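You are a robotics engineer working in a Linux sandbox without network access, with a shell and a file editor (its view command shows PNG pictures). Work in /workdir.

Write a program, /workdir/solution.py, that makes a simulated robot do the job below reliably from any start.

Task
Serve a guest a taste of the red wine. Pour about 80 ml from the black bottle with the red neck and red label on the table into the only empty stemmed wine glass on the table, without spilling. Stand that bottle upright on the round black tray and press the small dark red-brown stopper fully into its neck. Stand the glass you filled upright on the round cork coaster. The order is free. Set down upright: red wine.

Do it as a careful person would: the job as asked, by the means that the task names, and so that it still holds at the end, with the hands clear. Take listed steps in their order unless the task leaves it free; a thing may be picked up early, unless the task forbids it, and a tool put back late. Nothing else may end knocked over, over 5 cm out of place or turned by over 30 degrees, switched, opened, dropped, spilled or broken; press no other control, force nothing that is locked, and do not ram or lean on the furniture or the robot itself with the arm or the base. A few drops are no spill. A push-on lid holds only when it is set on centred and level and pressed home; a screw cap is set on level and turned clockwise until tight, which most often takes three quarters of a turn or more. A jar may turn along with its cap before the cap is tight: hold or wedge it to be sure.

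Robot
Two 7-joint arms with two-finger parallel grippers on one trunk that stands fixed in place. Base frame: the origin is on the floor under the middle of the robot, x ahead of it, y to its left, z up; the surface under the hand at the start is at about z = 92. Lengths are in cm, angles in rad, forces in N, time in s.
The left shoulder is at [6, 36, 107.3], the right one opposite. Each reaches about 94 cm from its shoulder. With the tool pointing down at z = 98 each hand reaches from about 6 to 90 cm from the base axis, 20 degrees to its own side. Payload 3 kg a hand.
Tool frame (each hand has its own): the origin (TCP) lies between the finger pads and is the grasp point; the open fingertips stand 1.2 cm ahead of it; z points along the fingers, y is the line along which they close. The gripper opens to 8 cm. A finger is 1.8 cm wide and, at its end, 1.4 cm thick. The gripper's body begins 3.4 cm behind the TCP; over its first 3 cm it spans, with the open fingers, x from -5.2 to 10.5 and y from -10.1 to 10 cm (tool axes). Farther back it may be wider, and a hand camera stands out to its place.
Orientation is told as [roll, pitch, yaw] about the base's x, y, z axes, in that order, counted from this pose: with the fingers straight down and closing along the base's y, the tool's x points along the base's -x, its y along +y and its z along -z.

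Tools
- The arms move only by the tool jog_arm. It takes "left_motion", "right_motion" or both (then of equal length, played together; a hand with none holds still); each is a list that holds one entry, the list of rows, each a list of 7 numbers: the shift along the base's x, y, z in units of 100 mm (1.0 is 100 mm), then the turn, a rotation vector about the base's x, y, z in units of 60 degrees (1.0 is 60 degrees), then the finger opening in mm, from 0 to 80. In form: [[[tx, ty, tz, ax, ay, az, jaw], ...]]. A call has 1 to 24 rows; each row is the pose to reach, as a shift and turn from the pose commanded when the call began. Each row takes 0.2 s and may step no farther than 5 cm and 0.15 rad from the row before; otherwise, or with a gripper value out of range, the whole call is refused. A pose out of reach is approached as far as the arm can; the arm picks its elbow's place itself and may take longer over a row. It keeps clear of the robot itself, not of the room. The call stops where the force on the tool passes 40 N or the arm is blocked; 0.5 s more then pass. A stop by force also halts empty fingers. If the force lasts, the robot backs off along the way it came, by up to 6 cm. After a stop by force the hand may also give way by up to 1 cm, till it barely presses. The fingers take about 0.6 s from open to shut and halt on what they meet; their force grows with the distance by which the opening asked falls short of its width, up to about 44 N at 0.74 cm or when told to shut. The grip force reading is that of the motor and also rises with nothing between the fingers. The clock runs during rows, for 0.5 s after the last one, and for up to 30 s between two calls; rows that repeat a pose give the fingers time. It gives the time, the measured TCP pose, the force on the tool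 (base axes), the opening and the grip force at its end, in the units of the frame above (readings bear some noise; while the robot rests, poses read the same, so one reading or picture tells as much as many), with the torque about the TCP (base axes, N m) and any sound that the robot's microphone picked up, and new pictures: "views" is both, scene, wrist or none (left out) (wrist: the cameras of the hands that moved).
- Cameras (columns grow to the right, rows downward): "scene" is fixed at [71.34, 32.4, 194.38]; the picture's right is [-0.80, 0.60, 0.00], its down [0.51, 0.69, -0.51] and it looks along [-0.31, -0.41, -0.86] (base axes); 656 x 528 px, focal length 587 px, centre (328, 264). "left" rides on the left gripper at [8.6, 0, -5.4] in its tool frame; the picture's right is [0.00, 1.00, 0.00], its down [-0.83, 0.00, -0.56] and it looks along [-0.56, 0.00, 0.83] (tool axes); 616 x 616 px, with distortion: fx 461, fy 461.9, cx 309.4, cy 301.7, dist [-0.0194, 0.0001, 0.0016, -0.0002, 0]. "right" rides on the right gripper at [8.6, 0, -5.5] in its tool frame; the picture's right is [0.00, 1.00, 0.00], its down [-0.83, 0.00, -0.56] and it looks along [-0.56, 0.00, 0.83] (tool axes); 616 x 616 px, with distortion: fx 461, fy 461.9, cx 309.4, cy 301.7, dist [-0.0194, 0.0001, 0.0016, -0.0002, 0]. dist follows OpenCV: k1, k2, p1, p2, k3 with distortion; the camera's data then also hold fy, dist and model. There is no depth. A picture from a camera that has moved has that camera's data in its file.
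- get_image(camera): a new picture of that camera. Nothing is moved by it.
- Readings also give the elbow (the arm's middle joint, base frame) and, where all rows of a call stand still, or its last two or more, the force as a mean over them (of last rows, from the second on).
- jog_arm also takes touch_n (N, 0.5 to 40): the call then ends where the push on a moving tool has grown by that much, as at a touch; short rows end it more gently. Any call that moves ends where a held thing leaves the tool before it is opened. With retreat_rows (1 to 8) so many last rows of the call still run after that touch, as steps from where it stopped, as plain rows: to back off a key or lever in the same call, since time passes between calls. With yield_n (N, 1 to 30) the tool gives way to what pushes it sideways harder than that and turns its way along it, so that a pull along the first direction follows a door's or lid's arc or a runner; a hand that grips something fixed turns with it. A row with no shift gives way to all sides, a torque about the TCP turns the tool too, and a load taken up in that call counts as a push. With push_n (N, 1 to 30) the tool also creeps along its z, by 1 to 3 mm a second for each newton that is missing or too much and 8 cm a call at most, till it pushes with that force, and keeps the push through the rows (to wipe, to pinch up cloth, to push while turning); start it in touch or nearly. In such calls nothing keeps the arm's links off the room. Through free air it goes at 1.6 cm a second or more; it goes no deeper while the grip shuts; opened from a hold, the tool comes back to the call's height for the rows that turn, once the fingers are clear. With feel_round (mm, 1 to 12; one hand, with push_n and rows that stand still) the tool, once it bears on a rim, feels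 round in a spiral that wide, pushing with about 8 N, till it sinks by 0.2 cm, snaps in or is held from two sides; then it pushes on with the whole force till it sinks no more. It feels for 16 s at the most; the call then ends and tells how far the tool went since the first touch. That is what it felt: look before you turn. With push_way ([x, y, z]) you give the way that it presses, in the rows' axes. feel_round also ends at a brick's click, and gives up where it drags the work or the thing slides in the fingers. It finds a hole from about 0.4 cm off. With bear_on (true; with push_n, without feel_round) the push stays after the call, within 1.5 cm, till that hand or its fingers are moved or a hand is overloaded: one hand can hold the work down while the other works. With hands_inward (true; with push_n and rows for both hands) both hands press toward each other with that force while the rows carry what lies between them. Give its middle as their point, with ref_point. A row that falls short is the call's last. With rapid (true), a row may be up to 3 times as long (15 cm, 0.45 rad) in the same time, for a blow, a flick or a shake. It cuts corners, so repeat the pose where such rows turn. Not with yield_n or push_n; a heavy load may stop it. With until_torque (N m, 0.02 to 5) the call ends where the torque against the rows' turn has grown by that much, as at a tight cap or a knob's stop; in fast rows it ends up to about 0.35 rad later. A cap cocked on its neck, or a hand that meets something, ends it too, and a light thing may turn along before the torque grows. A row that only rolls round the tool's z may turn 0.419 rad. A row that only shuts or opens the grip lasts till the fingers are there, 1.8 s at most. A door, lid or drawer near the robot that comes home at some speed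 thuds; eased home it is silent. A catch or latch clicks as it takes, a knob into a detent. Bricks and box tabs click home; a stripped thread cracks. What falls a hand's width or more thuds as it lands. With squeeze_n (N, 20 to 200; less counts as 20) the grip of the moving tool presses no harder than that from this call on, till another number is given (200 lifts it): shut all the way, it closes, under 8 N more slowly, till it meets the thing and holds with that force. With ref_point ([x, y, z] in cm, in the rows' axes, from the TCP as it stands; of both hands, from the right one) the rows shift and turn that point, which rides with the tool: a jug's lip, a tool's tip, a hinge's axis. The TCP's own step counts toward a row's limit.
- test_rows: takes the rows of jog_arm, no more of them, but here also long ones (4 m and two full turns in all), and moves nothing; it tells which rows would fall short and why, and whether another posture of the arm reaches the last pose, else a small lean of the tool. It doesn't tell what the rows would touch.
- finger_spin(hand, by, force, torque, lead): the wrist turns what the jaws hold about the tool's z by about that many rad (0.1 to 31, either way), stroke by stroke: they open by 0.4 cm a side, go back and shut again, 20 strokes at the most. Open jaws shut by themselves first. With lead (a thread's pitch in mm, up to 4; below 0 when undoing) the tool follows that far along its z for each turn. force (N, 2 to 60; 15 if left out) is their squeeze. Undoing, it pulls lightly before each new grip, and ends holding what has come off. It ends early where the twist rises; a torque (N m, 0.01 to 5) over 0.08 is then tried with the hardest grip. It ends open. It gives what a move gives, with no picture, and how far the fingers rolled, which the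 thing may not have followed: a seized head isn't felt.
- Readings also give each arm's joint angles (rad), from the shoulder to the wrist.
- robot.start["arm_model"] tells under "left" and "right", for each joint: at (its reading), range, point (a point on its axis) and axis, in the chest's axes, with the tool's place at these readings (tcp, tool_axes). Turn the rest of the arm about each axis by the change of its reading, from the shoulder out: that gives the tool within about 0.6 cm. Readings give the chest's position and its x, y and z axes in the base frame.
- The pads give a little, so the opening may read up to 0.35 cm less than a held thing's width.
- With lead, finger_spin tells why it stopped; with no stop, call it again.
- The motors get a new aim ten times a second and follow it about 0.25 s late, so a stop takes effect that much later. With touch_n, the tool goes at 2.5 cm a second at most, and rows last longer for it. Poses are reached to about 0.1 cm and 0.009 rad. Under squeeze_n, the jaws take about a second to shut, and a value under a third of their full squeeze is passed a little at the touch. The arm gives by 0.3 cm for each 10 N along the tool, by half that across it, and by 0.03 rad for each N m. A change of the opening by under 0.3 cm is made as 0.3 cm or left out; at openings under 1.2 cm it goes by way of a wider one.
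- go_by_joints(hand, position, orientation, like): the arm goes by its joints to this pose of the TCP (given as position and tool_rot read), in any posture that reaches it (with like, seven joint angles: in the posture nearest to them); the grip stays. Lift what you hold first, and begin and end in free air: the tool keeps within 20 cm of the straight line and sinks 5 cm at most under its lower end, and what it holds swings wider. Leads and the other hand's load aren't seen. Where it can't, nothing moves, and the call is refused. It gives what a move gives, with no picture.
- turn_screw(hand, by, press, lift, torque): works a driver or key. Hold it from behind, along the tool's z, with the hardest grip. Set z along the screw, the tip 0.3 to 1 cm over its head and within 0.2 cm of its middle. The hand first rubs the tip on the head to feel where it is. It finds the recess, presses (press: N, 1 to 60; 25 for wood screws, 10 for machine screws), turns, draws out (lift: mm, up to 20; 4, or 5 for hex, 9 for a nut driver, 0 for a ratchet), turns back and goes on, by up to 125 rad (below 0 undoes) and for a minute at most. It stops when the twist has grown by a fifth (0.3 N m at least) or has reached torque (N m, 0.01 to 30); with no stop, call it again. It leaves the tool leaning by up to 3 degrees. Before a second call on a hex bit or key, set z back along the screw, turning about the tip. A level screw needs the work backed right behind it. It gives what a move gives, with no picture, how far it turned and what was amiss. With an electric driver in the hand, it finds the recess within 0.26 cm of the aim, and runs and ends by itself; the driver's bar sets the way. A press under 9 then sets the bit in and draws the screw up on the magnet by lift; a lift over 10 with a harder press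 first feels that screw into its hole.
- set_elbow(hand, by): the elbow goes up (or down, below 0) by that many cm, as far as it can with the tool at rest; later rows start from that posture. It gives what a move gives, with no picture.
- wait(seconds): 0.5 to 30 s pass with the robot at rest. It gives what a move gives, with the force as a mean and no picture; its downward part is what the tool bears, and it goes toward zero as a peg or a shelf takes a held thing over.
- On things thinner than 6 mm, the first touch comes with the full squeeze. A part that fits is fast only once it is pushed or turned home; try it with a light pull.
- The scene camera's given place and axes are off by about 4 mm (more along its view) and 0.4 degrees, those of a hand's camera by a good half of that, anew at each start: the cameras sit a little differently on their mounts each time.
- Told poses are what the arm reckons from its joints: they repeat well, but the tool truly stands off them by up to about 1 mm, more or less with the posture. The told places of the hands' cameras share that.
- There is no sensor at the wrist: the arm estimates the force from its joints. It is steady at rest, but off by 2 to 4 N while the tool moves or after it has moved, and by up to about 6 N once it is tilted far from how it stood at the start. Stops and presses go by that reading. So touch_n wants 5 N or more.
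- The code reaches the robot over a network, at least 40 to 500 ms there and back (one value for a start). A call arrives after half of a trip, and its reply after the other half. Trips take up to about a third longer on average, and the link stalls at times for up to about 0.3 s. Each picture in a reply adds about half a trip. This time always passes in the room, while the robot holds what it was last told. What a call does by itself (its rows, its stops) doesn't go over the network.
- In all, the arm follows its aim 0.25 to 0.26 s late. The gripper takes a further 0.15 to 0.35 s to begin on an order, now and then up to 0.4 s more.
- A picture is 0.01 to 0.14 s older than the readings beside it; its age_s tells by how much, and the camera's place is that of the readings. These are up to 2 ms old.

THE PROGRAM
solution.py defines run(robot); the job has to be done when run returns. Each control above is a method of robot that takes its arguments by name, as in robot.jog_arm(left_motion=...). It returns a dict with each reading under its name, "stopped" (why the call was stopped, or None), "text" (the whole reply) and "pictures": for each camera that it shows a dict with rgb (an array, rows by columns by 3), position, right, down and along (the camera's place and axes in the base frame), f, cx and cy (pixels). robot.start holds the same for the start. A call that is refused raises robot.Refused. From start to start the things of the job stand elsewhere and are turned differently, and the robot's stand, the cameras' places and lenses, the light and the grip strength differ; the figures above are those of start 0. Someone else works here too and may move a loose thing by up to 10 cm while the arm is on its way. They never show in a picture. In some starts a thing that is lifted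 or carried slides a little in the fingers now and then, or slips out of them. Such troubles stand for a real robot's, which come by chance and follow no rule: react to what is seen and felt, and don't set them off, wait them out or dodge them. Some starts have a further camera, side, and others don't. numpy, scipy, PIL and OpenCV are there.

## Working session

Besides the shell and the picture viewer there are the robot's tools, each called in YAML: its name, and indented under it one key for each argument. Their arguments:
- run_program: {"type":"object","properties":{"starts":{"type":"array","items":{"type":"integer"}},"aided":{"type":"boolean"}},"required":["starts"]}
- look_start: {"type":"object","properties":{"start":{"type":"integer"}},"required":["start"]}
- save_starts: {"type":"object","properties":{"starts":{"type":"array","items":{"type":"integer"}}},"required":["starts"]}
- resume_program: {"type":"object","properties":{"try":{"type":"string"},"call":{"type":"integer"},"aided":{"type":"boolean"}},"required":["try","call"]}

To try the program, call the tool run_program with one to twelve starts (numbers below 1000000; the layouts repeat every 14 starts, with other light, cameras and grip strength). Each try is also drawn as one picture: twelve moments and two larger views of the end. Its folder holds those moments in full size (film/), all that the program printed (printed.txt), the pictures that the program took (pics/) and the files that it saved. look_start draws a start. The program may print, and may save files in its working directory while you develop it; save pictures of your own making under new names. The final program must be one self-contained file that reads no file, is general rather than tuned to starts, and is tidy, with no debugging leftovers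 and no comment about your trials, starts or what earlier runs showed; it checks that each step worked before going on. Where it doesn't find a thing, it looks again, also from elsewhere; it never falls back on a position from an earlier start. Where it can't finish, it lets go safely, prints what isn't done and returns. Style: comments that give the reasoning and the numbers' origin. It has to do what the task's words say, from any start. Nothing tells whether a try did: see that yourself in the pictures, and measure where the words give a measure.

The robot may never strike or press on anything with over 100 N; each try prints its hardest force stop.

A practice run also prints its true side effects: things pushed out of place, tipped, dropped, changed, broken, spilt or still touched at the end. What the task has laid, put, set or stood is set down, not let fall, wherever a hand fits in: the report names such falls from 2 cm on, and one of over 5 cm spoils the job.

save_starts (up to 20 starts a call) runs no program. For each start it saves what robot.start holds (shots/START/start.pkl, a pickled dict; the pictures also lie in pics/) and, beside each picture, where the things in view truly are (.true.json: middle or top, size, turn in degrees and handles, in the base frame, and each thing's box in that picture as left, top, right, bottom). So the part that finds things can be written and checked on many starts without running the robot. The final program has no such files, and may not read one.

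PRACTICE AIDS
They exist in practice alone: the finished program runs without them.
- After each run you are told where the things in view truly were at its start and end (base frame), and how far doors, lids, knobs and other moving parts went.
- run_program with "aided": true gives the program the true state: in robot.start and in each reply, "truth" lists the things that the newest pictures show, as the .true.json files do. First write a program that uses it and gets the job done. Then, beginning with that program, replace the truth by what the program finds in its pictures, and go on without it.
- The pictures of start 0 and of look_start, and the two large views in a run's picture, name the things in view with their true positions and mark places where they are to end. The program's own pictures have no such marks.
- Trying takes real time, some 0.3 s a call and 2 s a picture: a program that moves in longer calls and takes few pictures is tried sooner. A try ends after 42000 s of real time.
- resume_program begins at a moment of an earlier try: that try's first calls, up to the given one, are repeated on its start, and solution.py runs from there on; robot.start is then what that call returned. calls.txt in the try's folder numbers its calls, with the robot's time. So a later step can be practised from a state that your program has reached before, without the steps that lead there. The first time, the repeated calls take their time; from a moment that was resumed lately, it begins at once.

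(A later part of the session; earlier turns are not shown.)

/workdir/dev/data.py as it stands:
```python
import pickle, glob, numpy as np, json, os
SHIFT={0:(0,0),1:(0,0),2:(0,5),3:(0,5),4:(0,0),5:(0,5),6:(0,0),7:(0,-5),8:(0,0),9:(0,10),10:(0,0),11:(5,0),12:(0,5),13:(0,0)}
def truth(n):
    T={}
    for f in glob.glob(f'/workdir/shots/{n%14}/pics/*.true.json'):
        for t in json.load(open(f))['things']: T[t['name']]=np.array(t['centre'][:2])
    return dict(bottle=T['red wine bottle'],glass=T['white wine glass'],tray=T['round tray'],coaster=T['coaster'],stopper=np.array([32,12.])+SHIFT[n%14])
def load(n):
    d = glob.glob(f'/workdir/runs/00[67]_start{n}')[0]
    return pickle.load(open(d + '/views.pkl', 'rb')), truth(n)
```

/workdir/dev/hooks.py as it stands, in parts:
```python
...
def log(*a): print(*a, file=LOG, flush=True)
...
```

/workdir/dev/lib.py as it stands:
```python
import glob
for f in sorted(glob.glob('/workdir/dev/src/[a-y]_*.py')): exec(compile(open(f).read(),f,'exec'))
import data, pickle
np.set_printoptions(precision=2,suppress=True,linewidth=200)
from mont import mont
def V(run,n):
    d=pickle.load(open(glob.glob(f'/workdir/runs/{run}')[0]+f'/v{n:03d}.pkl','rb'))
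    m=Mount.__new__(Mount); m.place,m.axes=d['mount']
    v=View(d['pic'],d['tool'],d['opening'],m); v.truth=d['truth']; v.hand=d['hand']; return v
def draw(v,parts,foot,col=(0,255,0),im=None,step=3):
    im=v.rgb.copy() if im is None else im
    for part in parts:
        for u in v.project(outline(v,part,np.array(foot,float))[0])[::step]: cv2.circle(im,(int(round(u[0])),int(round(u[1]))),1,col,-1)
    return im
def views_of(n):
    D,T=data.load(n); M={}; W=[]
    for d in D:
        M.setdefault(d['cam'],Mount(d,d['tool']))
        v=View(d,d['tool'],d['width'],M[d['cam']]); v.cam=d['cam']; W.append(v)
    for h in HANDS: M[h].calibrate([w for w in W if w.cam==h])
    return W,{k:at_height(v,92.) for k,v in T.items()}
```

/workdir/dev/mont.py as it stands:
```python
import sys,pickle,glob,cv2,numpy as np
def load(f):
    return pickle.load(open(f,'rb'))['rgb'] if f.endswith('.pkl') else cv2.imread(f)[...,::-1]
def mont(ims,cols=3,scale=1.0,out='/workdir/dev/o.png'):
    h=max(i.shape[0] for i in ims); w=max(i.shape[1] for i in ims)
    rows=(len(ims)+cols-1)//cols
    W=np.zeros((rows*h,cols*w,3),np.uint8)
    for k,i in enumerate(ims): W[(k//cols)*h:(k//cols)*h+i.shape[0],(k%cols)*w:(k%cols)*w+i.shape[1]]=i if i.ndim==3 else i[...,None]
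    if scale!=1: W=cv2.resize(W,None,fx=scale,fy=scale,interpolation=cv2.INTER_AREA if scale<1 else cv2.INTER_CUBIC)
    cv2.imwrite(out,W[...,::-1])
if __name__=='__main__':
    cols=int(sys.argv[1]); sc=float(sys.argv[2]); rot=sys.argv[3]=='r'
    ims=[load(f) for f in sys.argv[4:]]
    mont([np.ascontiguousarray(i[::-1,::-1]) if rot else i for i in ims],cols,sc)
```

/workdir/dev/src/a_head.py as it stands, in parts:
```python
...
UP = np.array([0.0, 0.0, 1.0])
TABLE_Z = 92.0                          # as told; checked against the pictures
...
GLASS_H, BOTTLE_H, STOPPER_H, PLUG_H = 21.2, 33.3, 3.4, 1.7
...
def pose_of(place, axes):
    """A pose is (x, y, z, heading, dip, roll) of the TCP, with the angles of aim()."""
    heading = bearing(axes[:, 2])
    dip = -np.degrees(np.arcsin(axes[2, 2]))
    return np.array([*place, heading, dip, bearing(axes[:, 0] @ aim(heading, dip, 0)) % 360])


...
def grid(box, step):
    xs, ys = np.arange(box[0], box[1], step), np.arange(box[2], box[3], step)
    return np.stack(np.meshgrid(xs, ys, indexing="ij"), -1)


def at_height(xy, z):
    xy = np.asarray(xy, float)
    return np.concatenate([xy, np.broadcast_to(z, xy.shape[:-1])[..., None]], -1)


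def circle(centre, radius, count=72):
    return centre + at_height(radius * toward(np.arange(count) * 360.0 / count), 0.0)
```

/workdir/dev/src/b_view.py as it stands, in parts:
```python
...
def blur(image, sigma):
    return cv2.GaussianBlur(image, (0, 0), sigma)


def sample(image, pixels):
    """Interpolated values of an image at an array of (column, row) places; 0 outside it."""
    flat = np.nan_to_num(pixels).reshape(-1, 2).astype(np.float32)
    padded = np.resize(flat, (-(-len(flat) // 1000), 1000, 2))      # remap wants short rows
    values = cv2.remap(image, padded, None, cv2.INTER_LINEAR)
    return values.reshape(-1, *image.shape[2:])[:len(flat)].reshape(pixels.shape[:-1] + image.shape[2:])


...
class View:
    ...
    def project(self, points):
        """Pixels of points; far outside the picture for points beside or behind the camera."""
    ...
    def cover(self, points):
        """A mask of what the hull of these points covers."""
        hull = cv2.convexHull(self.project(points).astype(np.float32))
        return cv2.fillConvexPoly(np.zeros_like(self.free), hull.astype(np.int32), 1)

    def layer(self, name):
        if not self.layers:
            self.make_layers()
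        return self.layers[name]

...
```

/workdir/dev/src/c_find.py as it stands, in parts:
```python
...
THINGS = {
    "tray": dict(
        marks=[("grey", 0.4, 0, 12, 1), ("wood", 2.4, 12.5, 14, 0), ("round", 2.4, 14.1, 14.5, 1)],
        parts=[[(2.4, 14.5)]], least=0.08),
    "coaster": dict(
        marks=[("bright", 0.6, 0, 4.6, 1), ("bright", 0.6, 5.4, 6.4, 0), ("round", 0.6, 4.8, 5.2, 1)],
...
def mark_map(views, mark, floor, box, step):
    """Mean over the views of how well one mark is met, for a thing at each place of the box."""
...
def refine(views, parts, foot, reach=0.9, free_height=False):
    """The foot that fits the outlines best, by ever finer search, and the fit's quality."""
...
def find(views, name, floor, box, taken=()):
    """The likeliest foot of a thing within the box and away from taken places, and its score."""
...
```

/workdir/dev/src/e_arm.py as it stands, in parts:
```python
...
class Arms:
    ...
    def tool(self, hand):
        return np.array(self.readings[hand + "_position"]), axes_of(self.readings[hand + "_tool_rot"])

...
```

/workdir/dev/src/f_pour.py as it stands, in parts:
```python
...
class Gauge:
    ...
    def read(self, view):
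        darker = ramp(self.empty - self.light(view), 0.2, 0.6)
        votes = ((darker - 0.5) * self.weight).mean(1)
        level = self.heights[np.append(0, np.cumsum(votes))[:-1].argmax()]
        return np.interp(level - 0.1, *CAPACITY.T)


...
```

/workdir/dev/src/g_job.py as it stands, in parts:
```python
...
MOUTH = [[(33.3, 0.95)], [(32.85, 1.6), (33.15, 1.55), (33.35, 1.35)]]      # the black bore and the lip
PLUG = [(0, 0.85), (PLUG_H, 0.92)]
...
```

View /workdir/dev/o.png

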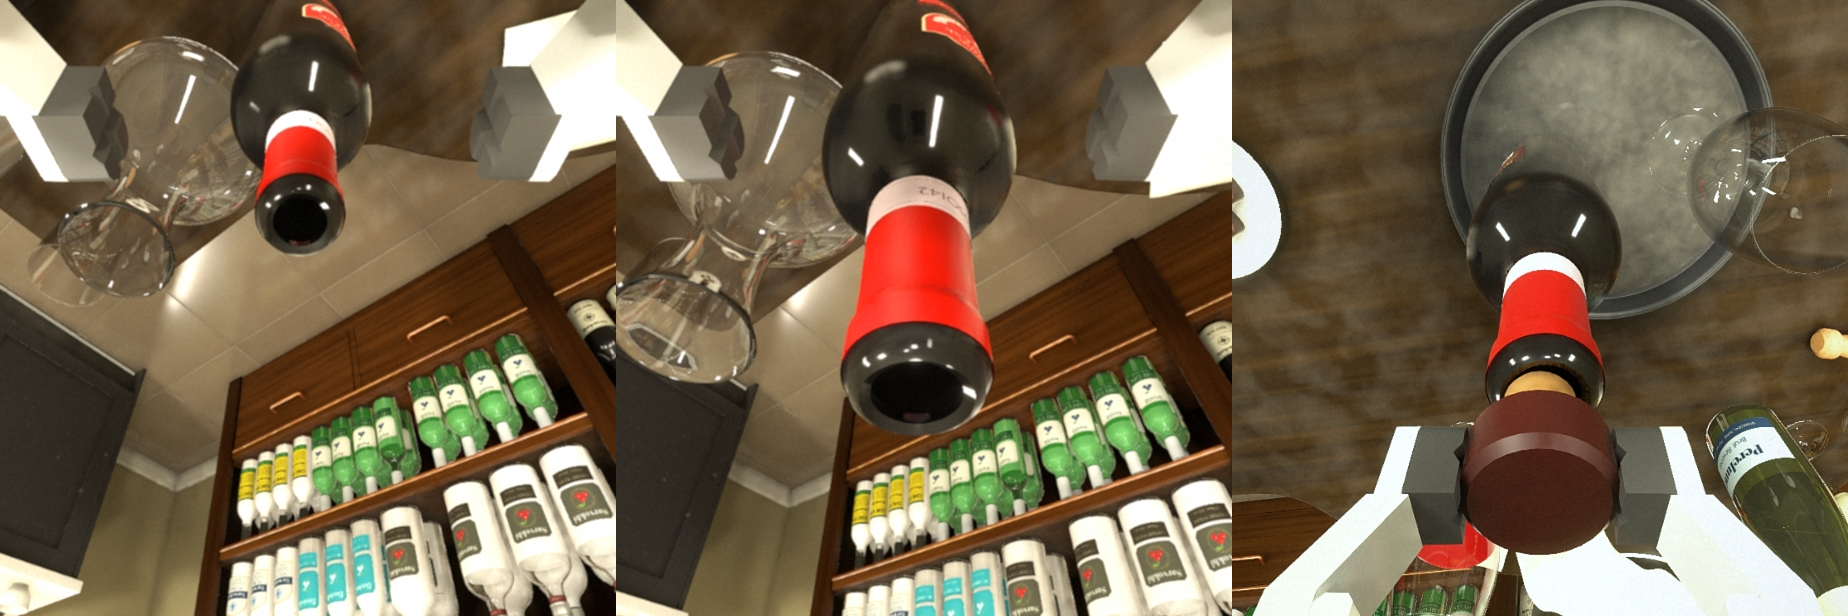

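```bash
cd /workdir/dev; for s in 5 10 7; do awk '/STEP stopper/{p=1} p' ../runs/016_start$s/log.txt | awk '/v030/{p=1} p' | cut -c1-130 | sed 's/q\[[^]]*\]//'| head -34; echo; done; cat > t29.py <<'EOF'
from lib import *
ims=[]
for s,ns in ((5,(31,32,33,34,35)),(10,(31,32,33,34,35)),(9,(31,32,33,34)),(12,(32,))):
    for n in ns:
        v=V(f'016_start{s}',n); u=v.project(v.tool[0]-3.0*UP).astype(int)
        ims.append(cv2.resize(v.rgb[u[1]-130:u[1]+70,u[0]-90:u[0]+90],None,fx=2,fy=2,interpolation=cv2.INTER_CUBIC))
mont(ims,5)
EOF
python3 t29.py
```

```text
   v030 stopper [32.02 16.95 92.  ] score 0.192  err [ 0.02 -0.05  0.  ] 0.0
 188.7 jog_ l [32.04 16.95 95.03]  F[-2.  1.  1.] w8.0 {'touch_n': 7}   
 190.3 jog_ l [32.04 16.95 95.05]  F[-1.  1.  0.] w3.1 {'squeeze_n': 200}   
 194.6 jog_ l [ 32.01  16.98 132.24]  F[-1. -0.  1.] w3.1    
 198.1 jog_ l [ 52.63   6.67 132.35]  F[-3.  2.  2.] w3.1    
   v031 bottle [52.36  6.86 92.4 ] score 0.092  err [-0.24 -0.04  0.  ] 0.0
   v031 plug [ 0.17 -0.04 -3.1  -0.08  0.13] score 0.000 
 200.6 jog_ l [ 52.56   6.86 132.38]  F[-2.  2.  2.] w3.1    
 202.9 jog_ l [ 52.54   6.87 129.23]  F[-1.  2.  1.] w3.1 {'touch_n': 6}   
 205.8 jog_ l [ 52.41   6.87 128.68]  F[-1.  1. 25.] w3.1 {'push_n': 25}   
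   v032 pushed [2.98] score 0.000 
   v032 plug [ 0.1  -0.02 -2.98  0.14 -0.03] score 0.000 
 208.1 jog_ l [ 52.56   6.86 128.69]  F[-3.  2. 15.] w3.1    
 208.9 jog_ l [ 52.56   6.77 128.71]  F[-3.  3.  9.] w3.1 {'touch_n': 6}   
 211.9 jog_ l [ 52.52   6.83 128.66]  F[-1.  2. 26.] w3.1 {'push_n': 25}   
   v033 pushed [2.96] score 0.000 
   v033 plug [ 0.08 -0.01 -2.96  0.1  -0.02] score 0.000 
 214.2 jog_ l [ 52.63   6.79 128.69]  F[-2.  3. 16.] w3.1    
 214.9 jog_ l [ 52.66   6.79 128.7 ]  F[-2.  2.  8.] w3.1 {'touch_n': 6}   
 217.9 jog_ l [ 52.82   6.82 127.99]  F[ 1.  1. 13.] w3.13 {'push_n': 25}   
   v034 pushed [2.26] score 0.000 
   v034 plug [-0.25  0.17 -2.26 -0.18 -0.04] score 0.000 
 220.2 jog_ l [ 52.62   6.84 127.97]  F[1. 1. 3.] w3.1    
 221.0 jog_ l [ 52.74   6.81 128.18]  F[-0.  1. -1.] w3.1 {'touch_n': 6}   
 223.9 jog_ l [ 52.8    6.84 127.35]  F[ 2. -1. 21.] w3.1 {'push_n': 25}   
   v035 pushed [1.34] score 1.000 
 227.6 jog_ l [ 52.79   6.83 127.01]  F[-1.  0.  0.] w8.0    
 228.6 jog_ l [ 52.25   6.93 129.75]  F[-1.  1. -1.] w8.0    
 230.5 jog_ l [ 52.24   6.93 129.73]  F[-1.  1. -0.] w0.0    
 234.7 jog_ l [ 52.21   6.92 128.66]  F[ 1.  1. 31.] w0.0 {'push_n': 30}   [('heard', 'snap')]
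   v035 proud [0.06] score 0.000 
 235.7 jog_ l [ 52.43   6.97 129.09]  F[-0.  2.  0.] w0.0    
TROUBLE the left arm didn't get there: it fell short

   v030 stopper [31.94 12.01 92.  ] score 0.186  err [-0.06  0.01  0.  ] 0.0
 228.6 jog_ l [31.99 12.03 95.06]  F[-0.  0.  3.] w8.0 {'touch_n': 7}   
 230.6 jog_ l [31.99 12.03 95.06]  F[-0.  0.  3.] w3.06 {'squeeze_n': 200}   
 235.2 jog_ l [ 31.95  12.03 132.34]  F[-1.  0.  0.] w3.06    
 238.9 jog_ l [ 52.39   1.98 132.3 ]  F[-1. -2.  2.] w3.06    
   v031 bottle [52.27  1.99 92.4 ] score 0.172  err [-0.03 -0.01  0.  ] 0.0
   v031 plug [ 0.22 -0.11 -3.1  -0.23  0.11] score 0.000 
 242.2 jog_ l [ 52.2    2.04 132.26]  F[ 0. -2.  2.] w3.06    
 244.7 jog_ l [ 52.11   2.06 129.28]  F[ 0. -2.  4.] w3.06 {'touch_n': 6}   
 247.9 jog_ l [ 51.99   2.11 128.75]  F[ 3. -1. 25.] w3.06 {'push_n': 25}   
   v032 pushed [3.05] score 0.000 
   v032 plug [ 0.21 -0.09 -3.05  0.16 -0.07] score 0.000 
 251.1 jog_ l [ 52.18   2.06 128.74]  F[-1.  1. 15.] w3.06    
 252.3 jog_ l [ 52.23   2.04 128.74]  F[0. 0. 9.] w3.06 {'touch_n': 6}   
 255.5 jog_ l [ 52.14   2.02 128.73]  F[ 1.  1. 25.] w3.06 {'push_n': 25}   
   v033 pushed [3.02] score 0.000 
   v033 plug [ 0.15 -0.07 -3.02  0.13 -0.03] score 0.000 
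 258.6 jog_ l [ 52.22   1.96 128.71]  F[-0.  1. 18.] w3.06    
 259.8 jog_ l [ 52.34   1.95 128.75]  F[-0.  1.  9.] w3.06 {'touch_n': 6}   
 263.0 jog_ l [ 52.34   1.99 128.65]  F[ 3. -0. 24.] w3.06 {'push_n': 25}   
   v034 pushed [2.95] score 0.000 
   v034 plug [-0.02 -0.05 -2.95  0.05 -0.01] score 0.000 
 266.1 jog_ l [ 52.49   2.01 128.65]  F[ 0. -1. 15.] w3.06    
 267.3 jog_ l [ 52.54   2.12 128.32]  F[-0. -1.  1.] w3.06 {'touch_n': 6}   
 270.5 jog_ l [ 52.46   2.08 126.97]  F[-1. -3. 25.] w3.06 {'push_n': 25}   [('heard', 'snap'
   v035 pushed [1.27] score 1.000 
 274.8 jog_ l [ 52.49   2.07 126.98]  F[ 1. -2.  2.] w7.96    
 276.0 jog_ l [ 52.38   2.01 129.3 ]  F[ 0. -1.  0.] w7.96    
TROUBLE the left arm didn't get there: it fell short

   v030 stopper [31.87  7.03 92.  ] score 0.102  err [-0.13  0.03  0.  ] 0.0
 187.6 jog_ l [31.9   6.97 95.13]  F[ 2. -1.  0.] w8.0 {'touch_n': 7}   
 189.3 jog_ l [31.9   6.97 95.12]  F[ 2. -1.  1.] w3.06 {'squeeze_n': 200}   
 193.8 jog_ l [ 31.85   7.06 132.29]  F[ 3. -1. -0.] w3.06    
 198.0 jog_ l [ 60.38   1.14 132.31]  F[ 2. -1.  0.] w3.06    
   v031 bottle [60.44  1.34 92.4 ] score 0.247  err [ 0.04 -0.16  0.  ] 0.0
   v031 plug [ 0.25 -0.1  -3.1  -0.16  0.34] score 0.000 
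 200.8 jog_ l [ 60.22   1.45 132.33]  F[ 2. -1.  0.] w3.06    
 203.0 jog_ l [ 60.14   1.47 129.17]  F[ 2. -1.  1.] w3.06 {'touch_n': 6}   
 205.9 jog_ l [ 60.05   1.54 128.77]  F[ 3. -2. 25.] w3.06 {'push_n': 25}   
   v032 pushed [3.07] score 0.000 
   v032 plug [ 0.19 -0.1  -3.07  0.16 -0.06] score 0.000 
 208.3 jog_ l [ 60.2    1.47 128.77]  F[ 1. -2. 15.] w3.06    
 209.2 jog_ l [ 60.23   1.46 128.77]  F[ 0. -1.  8.] w3.06 {'touch_n': 6}   
 212.2 jog_ l [ 60.21   1.45 128.73]  F[ 3. -1. 26.] w3.06 {'push_n': 25}   
   v033 pushed [3.03] score 0.000 
   v033 plug [ 0.13  0.05 -3.03  0.11 -0.13] score 0.000 
 214.5 jog_ l [ 60.39   1.35 128.61]  F[ 3. -2. 14.] w3.06    
 215.5 jog_ l [ 60.45   1.27 128.2 ]  F[ 3. -1. -1.] w3.06 {'touch_n': 6}   
 218.4 jog_ l [ 60.32   1.33 126.94]  F[ 2. -1. 26.] w3.06 {'push_n': 25}   [('heard', 'snap'
   v034 pushed [1.24] score 1.000 
 221.9 jog_ l [ 60.37   1.32 126.89]  F[ 2. -2.  1.] w7.96    
 222.8 jog_ l [ 60.48   1.26 129.08]  F[ 3. -1. -0.] w7.96    
TROUBLE the left arm didn't get there: it fell short
```

View /workdir/dev/o.png

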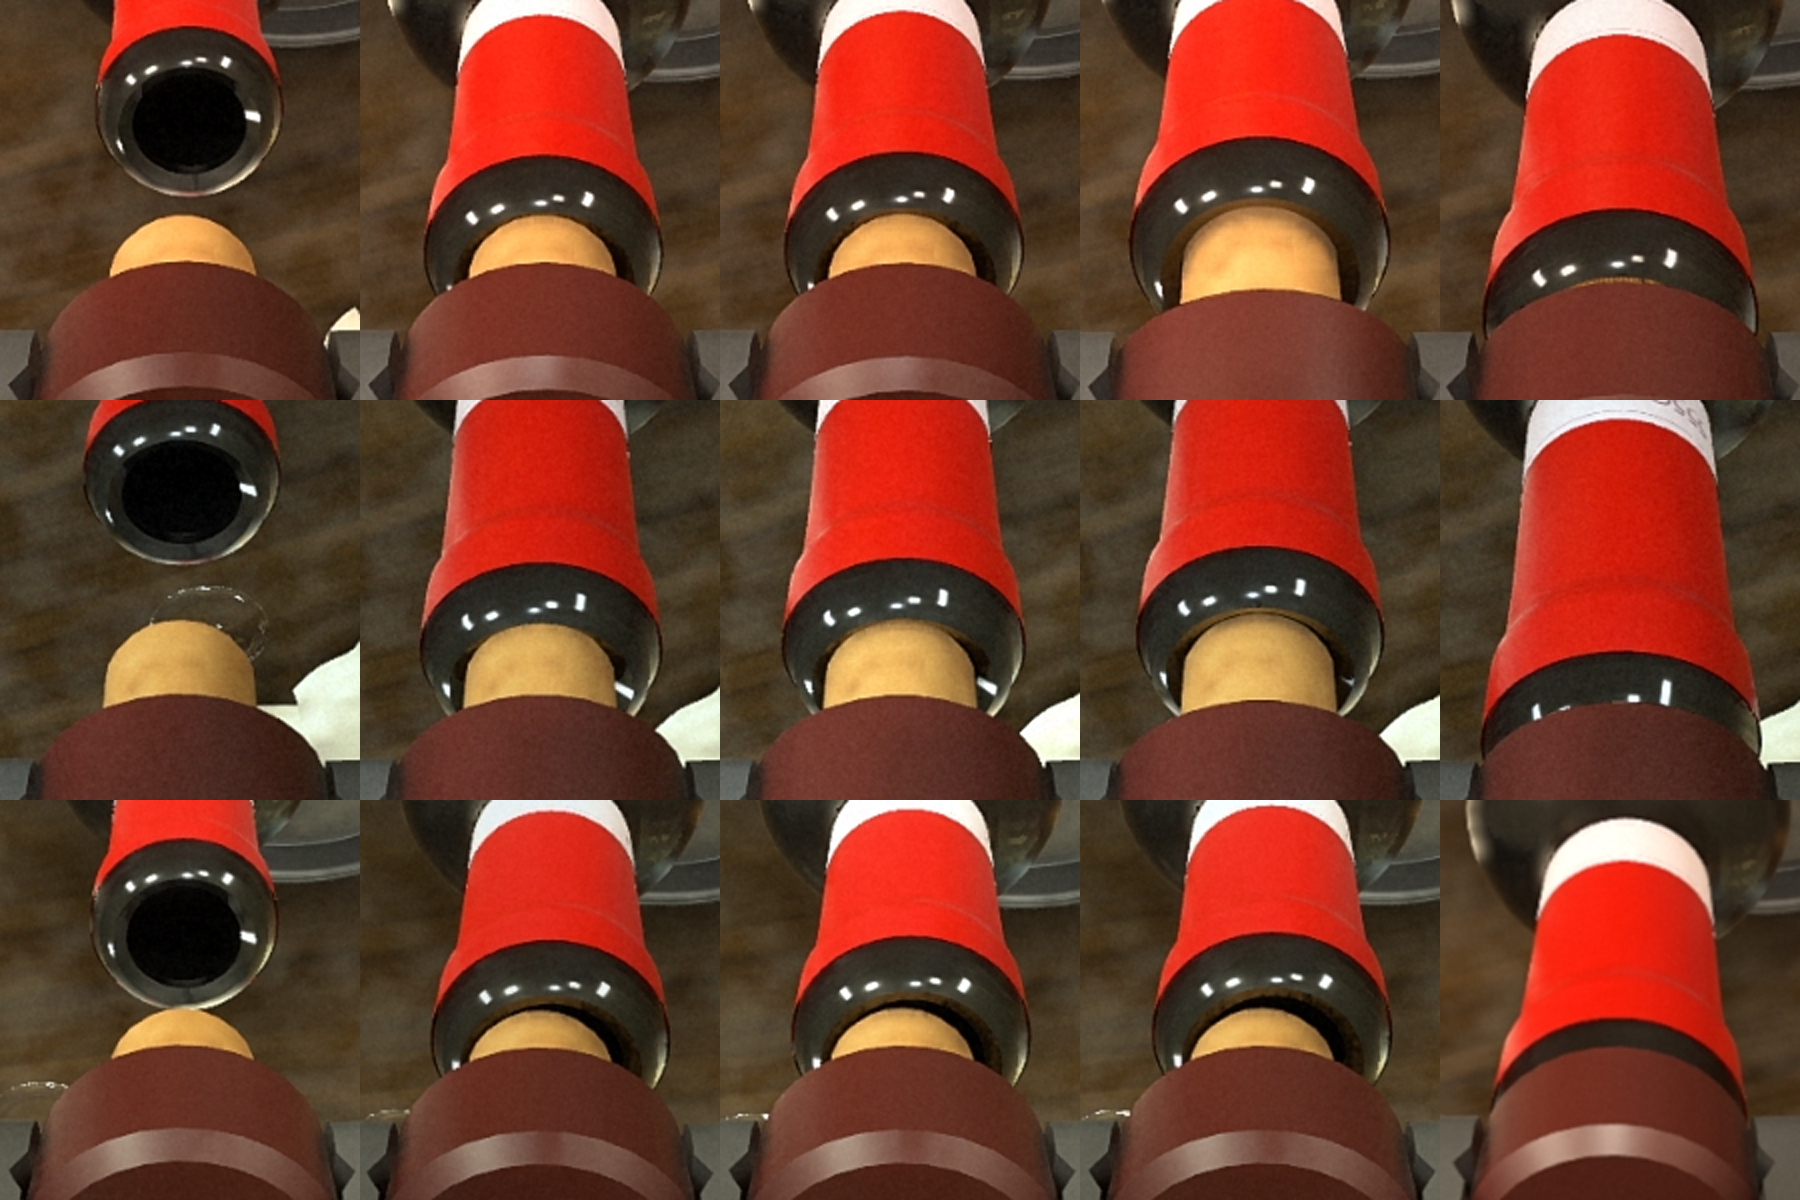

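```bash
cd /workdir/dev; cat > t30.py <<'EOF'
from lib import *
import re
# plug/mouth differential against truth, first hover look
D=[]
for s in (0,2,5,6,7,8,9,10,12):
    L=open(f'../runs/016_start{s}/log.txt').read().split('STEP stopper')[1]
    g=[l for l in L.split('\n') if 'squeeze' in l][0]; tcp=np.array(re.search(r'\[([^\]]*)\]',g).group(1).split(),float)
    v0=V(f'016_start{s}',30); v=V(f'016_start{s}',31)
    off=(v0.truth['stopper'][:3]-tcp)@v0.tool[1]     # tip in tool frame
    tip=v.tool[0]+v.tool[1]@off
    D.append((s,v,tip,v.truth['bottle'][:3].copy()))
def miss(v,bot,PLUG,depth=3.1):
    tip,free=v.tool[0]-depth*UP,v.free
    head=np.vstack([circle(tip+h*UP,1.7) for h in (1.6,STOPPER_H)])
    v.free=free*(1-v.cover(head)); tip,f=refine([v],[PLUG],tip,0.3)
    v.free=free*(1-v.cover(np.vstack([head,circle(tip,1.0)]))); b,g=refine([v],MOUTH,bot,0.5); v.free=free
    return tip,b,f,g
for PL in ([(0,.85),(1.7,.92)],[(0,.75),(.3,.92),(1.7,.92)],[(0,.7),(.4,.92),(1.7,.92)],[(0,.65),(.3,.9),(1.7,.9)],[(0,.72),(.5,.95),(1.7,.95)],[(0,.8),(.3,.95),(1.7,.95)]):
    E=[]
    for s,v,tip,bot in D:
        t,b,f,g=miss(v,bot,PL); R=v.tool[1][:2,:2]
        E.append([*((t-tip)[:2]@R),*((b-bot)[:2]@R),*(((b-t)-(bot-tip))[:2]@R),f,g])
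    E=np.array(E); print(PL,'\n',E.mean(0),'\n',E.std(0))
    if PL[0][1]==.75: print(E)
v=V('016_start3',16); t=v.truth['bottle'][:3]
for vv in (v,V('016_start3',15),V('016_start13',16),V('016_start2',16)):
    t=vv.truth['bottle'][:3]; box=(t[0]-.5,t[0]+.5,t[1]-.5,t[1]+.5)
    print([mark_map([vv],m,92.,box,0.06).max().round(2) for m in THINGS['bottle']['marks']], refine([vv],THINGS['bottle']['parts'],t,.4), find([vv],'bottle',92.,(t[0]-3,t[0]+3,t[1]-3,t[1]+3)))
t=np.array([90.13,-22.21,92]); box=(t[0]-.5,t[0]+.5,t[1]-.5,t[1]+.5)
print([mark_map([v],m,92.,box,0.06).max().round(2) for m in THINGS['bottle']['marks']], refine([v],THINGS['bottle']['parts'],t,.4))
mont([draw(v,THINGS['bottle']['parts'],t,im=draw(v,THINGS['bottle']['parts'],v.truth['bottle'][:3],(0,255,255))),(v.layer('wood')*255).astype(np.uint8),(v.layer('red')*255).astype(np.uint8)],3)
EOF
python3 t30.py
```

```text
[(0, 0.85), (1.7, 0.92)] 
 [-0.17 -0.03 -0.1  -0.03  0.07 -0.    0.41  0.7 ] 
 [0.09 0.07 0.04 0.07 0.07 0.07 0.08 0.01]
[(0, 0.75), (0.3, 0.92), (1.7, 0.92)] 
 [-0.05 -0.03 -0.1  -0.03 -0.04 -0.    0.42  0.7 ] 
 [0.09 0.07 0.04 0.07 0.06 0.06 0.08 0.01]
[[ 0.17  0.06 -0.01  0.11 -0.18  0.05  0.52  0.7 ]
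 [-0.08 -0.04 -0.13 -0.01 -0.04  0.04  0.38  0.69]
 [-0.11 -0.08 -0.12 -0.08 -0.01 -0.01  0.34  0.69]
 [-0.07  0.08 -0.15 -0.03 -0.09 -0.11  0.49  0.72]
 [-0.12 -0.08 -0.08 -0.15  0.04 -0.07  0.47  0.7 ]
 [-0.12 -0.   -0.14  0.02 -0.02  0.03  0.52  0.7 ]
 [-0.06 -0.01 -0.11 -0.04 -0.05 -0.03  0.32  0.69]
 [-0.09 -0.01 -0.07 -0.01  0.02  0.    0.48  0.72]
 [-0.01 -0.15 -0.07 -0.08 -0.06  0.07  0.3   0.7 ]]
[(0, 0.7), (0.4, 0.92), (1.7, 0.92)] 
 [ 0.01 -0.02 -0.1  -0.03 -0.1  -0.01  0.42  0.7 ] 
 [0.09 0.07 0.04 0.07 0.06 0.06 0.08 0.01]
[(0, 0.65), (0.3, 0.9), (1.7, 0.9)] 
 [ 0.01 -0.03 -0.1  -0.03 -0.11 -0.    0.43  0.7 ] 
 [0.09 0.07 0.04 0.07 0.06 0.06 0.08 0.01]
[(0, 0.72), (0.5, 0.95), (1.7, 0.95)] 
 [-0.01 -0.02 -0.1  -0.03 -0.09 -0.01  0.4   0.7 ] 
 [0.09 0.08 0.04 0.07 0.06 0.06 0.08 0.01]
[(0, 0.8), (0.3, 0.95), (1.7, 0.95)] 
 [-0.11 -0.03 -0.1  -0.03  0.01  0.    0.42  0.7 ] 
 [0.09 0.06 0.04 0.07 0.06 0.06 0.09 0.01]
[np.float32(0.91), np.float32(0.91), np.float32(0.82), np.float32(0.21), np.float32(0.56)] (array([ 79.18, -27.24,  92.  ]), np.float64(0.593072653728117)) (array([ 79.18, -27.24,  92.  ]), np.float64(0.015014294903137897))
[np.float32(0.91), np.float32(0.6), np.float32(0.91), np.float32(0.37), np.float32(0.61)] (array([ 79.14, -27.26,  92.  ]), np.float64(0.6833678898904662)) (array([ 79.1 , -27.25,  92.  ]), np.float64(0.02781388895533065))
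[np.float32(0.91), np.float32(0.91), np.float32(0.9), np.float32(0.9), np.float32(0.5)] (array([ 79.37, -29.7 ,  92.  ]), np.float64(0.6207208157461181)) (array([ 79.36, -29.7 ,  92.  ]), np.float64(0.2181899325127187))
[np.float32(0.91), np.float32(0.91), np.float32(0.9), np.float32(0.88), np.float32(0.56)] (array([ 72.75, -25.17,  92.  ]), np.float64(0.6030509779399258)) (array([ 72.75, -25.17,  92.  ]), np.float64(0.21004564991812838))
[np.float32(0.61), np.float32(0.45), np.float32(0.76), np.float32(0.84), np.float32(0.35)] (array([ 90.04, -22.19,  92.  ]), np.float64(0.35473585164376464))
```

View /workdir/dev/o.png

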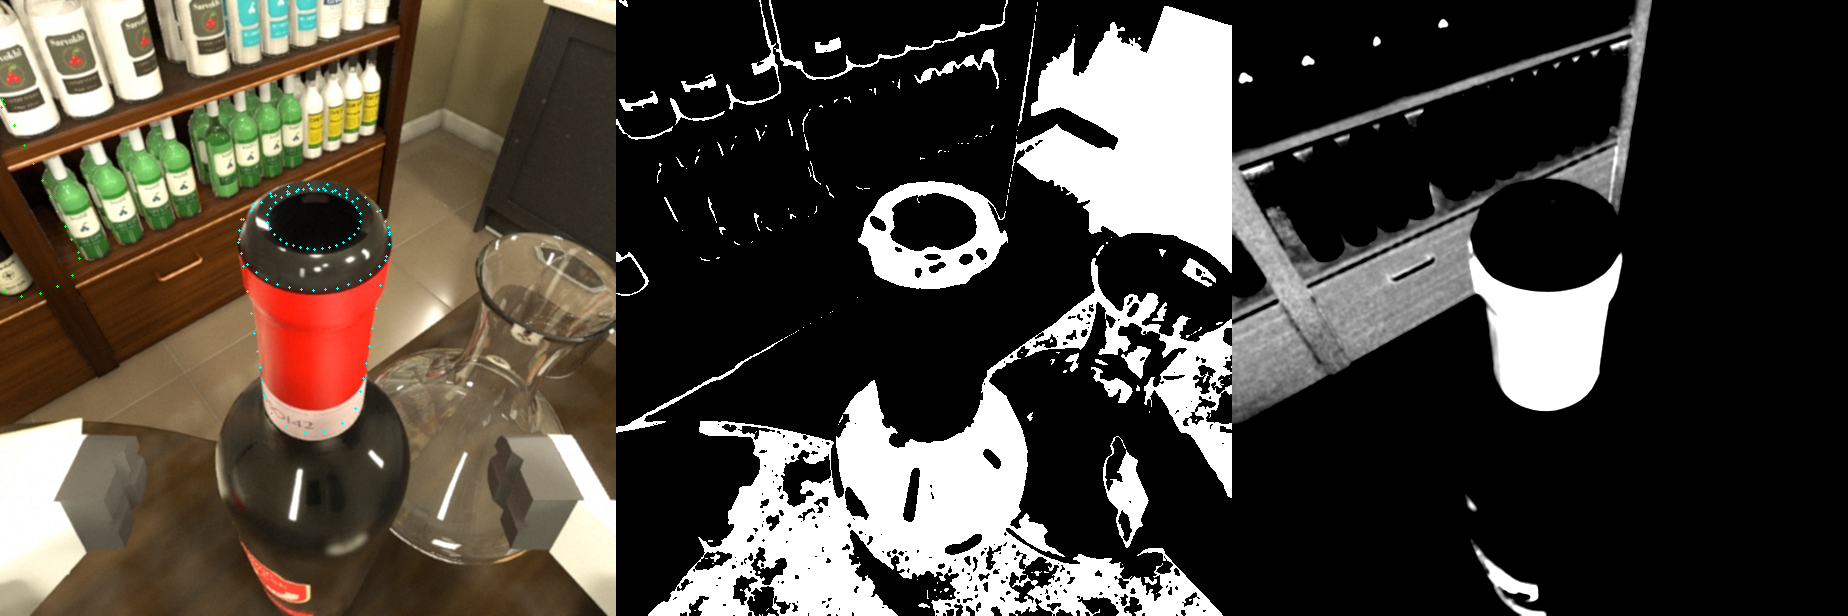

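```bash
cd /workdir/dev; cat > t31.py <<'EOF'
from lib import *
def table(v):
    red, green, blue = np.moveaxis(blur(v.log, 1.2), -1, 0)
    colour = np.stack([(red + green + blue) / 3, red - green, green - blue], -1)
    pixels = v.project(at_height(grid((24, 84, -40, 40), 0.5), TABLE_Z))
    seen = sample(colour, pixels)[sample(v.free, pixels) > 0.99]
    t = np.array([4.45, 0.2, 0.31])
    for reach in ((0.9, 0.14, 0.2), (0.5, 0.09, 0.14), (0.5, 0.09, 0.14)):
        alike = (np.abs(seen - t) < reach).all(1)
        if alike.sum() > 100: t = np.median(seen[alike], 0)
    w=v.log[-30:-5,5:40].mean((0,1)) 
    return t,alike.sum(),len(seen),w.mean(), v.log.mean()
for s in (3,7):
  for n in range(0,34):
    try: v=V(f'016_start{s}',n)
    except: break
    print(s,n,v.hand[0],pose_of(*v.tool).round(0),*[np.round(x,2) for x in table(v)])
EOF
python3 t31.py
```

```text
3 0 l [ 33.   6. 144.   0.  90. 360.] [4.16 0.23 0.39] 11621 17383 5.34 4.36
3 1 r [ 39. -28. 141.   0.  90.   0.] [4.37 0.24 0.39] 7281 10855 5.53 4.5
3 2 l [ 46.  24. 140.  -0.  70. 180.] [4.34 0.22 0.36] 6754 9998 5.31 4.64
3 3 r [ 46. -22. 140.  -1.  70. 179.] [4.45 0.23 0.36] 7065 10457 5.4 4.65
3 4 r [ 66. -26. 140.   0.  54. 180.] [4.4  0.22 0.34] 6705 8813 5.05 4.52
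3 5 l [ 66.  24. 140.  -0.  54. 180.] [4.2  0.21 0.35] 6103 9041 4.84 4.47
3 6 l [ 62.   0. 140. -20.  54. 180.] [4.16 0.21 0.35] 8189 12956 4.96 4.4
3 7 l [ 76.   8. 138.  -7.  45. 180.] [4.19 0.2  0.34] 3533 5498 4.77 4.36
3 8 l [ 75.   8. 127.  -7.  45. 180.] [4.08 0.2  0.34] 2741 3885 4.79 4.32
3 9 l [ 75.   8. 117.  -7.  45. 180.] [4.01 0.21 0.35] 2030 2658 4.68 4.36
3 10 l [ 65.  13. 116.  -5.  45. 180.] [4.29 0.22 0.36] 2825 4530 4.96 4.45
3 11 l [ 54.  21. 116.  -3.  45. 180.] [4.3  0.23 0.38] 3431 6334 4.96 4.5
3 12 l [ 42.  26. 138.  84.  90. 135.] [4.26 0.22 0.37] 10997 16788 4.74 4.4
3 13 l [ 42.  26. 138.  84.  90. 135.] [4.3  0.22 0.37] 11021 16788 4.79 4.45
3 14 r [ 76. -25. 138. -38.  15. 180.] [4.58 0.12 0.25] 301 604 5.11 4.52
3 15 r [ 75. -24. 130. -38.  15. 180.] [4.02 0.1  0.22] 297 810 5.03 4.48
3 16 r [ 76. -25. 121. -38.  15. 180.] [3.96 0.1  0.24] 291 801 5.11 4.42
3 17 l [ 42.  26. 138.  84.  90. 135.] [4.26 0.22 0.37] 10795 16788 4.79 4.43
3 18 r [ 86. -22. 138.  -6.  15. 180.] [4.45 0.2  0.31] 0 0 5.02 4.54
7 0 l [ 34.   1. 144.   0.  90.   0.] [4.22 0.18 0.35] 12240 17808 5.24 4.43
7 1 r [ 39. -36. 144.   0.  90.   0.] [4.21 0.21 0.34] 6428 9695 5.43 4.31
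7 2 l [ 46.  24. 140.  -0.  70. 180.] [4.34 0.17 0.32] 7120 9991 5.17 4.58
7 3 r [ 46. -22. 140.  -0.  70. 180.] [4.41 0.2  0.31] 7089 10552 5.36 4.61
7 4 r [ 66. -26. 140.  -0.  54. 180.] [4.14 0.19 0.3 ] 6075 8818 4.83 4.35
7 5 l [ 66.  24. 140.  -0.  54. 180.] [4.21 0.17 0.31] 6271 9202 4.69 4.45
7 6 l [ 62.   0. 140. -20.  54. 180.] [4.16 0.17 0.32] 8526 13000 4.68 4.34
7 7 l [ 64. -19. 138. -28.  45. 180.] [4.13 0.17 0.32] 4893 6905 4.78 4.34
7 8 l [ 64. -19. 127. -29.  45. 180.] [4.22 0.17 0.32] 4190 5469 4.8 4.38
7 9 l [ 64. -19. 117. -28.  45. 180.] [4.1  0.17 0.33] 3540 4436 4.65 4.26
7 10 l [ 63.   2. 117. -14.  45. 180.] [4.31 0.18 0.33] 2598 5087 4.89 4.48
7 11 l [ 63.  15. 116.  -5.  45. 180.] [4.24 0.19 0.35] 2181 4913 4.78 4.44
7 12 l [ 51.  21. 138.  64.  90. 117.] [4.27 0.18 0.34] 10223 14833 4.45 4.41
7 13 l [ 51.  21. 138.  64.  90. 117.] [4.29 0.18 0.34] 10232 14833 4.47 4.43
7 14 r [ 82. -32. 138. -29.  15. 180.] [4.45 0.2  0.31] 0 9 4.9 4.22
7 15 r [ 82. -32. 129. -28.  15. 180.] [4.45 0.2  0.31] 0 50 5.08 4.32
7 16 r [ 82. -32. 122. -29.  15. 180.] [4.45 0.2  0.31] 0 51 5.05 4.34
7 17 l [ 51.  21. 138. 128.  90. 180.] [4.14 0.18 0.34] 9213 14856 5.13 4.39
7 18 l [ 51.  21. 138. 128.  90. 180.] [4.04 0.18 0.35] 7532 14854 4.32 4.34
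7 19 l [ 51.  21. 138.  83.  90. 135.] [4.21 0.18 0.35] 9041 14832 4.86 4.37
7 20 l [ 51.  21. 138.  83.  90. 135.] [4.28 0.18 0.34] 9073 14832 4.93 4.44
7 21 l [ 51.  21. 138.  83.  90. 135.] [4.01 0.18 0.34] 7203 14838 4.26 4.3
7 22 r [ 52.   2. 105.  -4.   0. 180.] [4.18 0.22 0.35] 1356 3973 4.98 4.19
7 23 l [ 53.  29. 109. -56.  36.   0.] [4.45 0.1  0.24] 3812 9091 5.06 4.46
7 24 l [ 53.  29. 109. -56.  36.   0.] [4.68 0.06 0.16] 6245 9082 5.14 4.6
7 25 l [ 53.  29. 109. -56.  36.   0.] [4.6  0.06 0.16] 6197 9082 5.06 4.52
7 26 l [ 53.  29. 109. -56.  36.   0.] [4.6  0.06 0.16] 6222 9082 5.06 4.52
7 27 l [ 51.  21. 138.   0.  90.  52.] [4.25 0.18 0.34] 9000 14783 4.97 4.42
7 28 l [ 32.   7. 138. -33.  80. 360.] [4.39 0.19 0.35] 9313 14706 5.04 4.57
7 29 l [ 32.   7. 115. -33.  80.   0.] [4.29 0.18 0.34] 7249 10845 4.32 4.32
7 30 l [ 32.   7. 102. -33.  80.   0.] [4.5  0.14 0.28] 4823 7179 4.48 4.28
7 31 l [ 60.   1. 132. -17.  80.   0.] [4.11 0.18 0.34] 3690 6274 5.41 4.31
7 32 l [ 60.   2. 129. -19.  79. 359.] [4.29 0.18 0.33] 3524 6127 5.52 4.45
7 33 l [ 60.   1. 129. -17.  80.   1.] [4.22 0.18 0.34] 3501 6129 5.43 4.39
```

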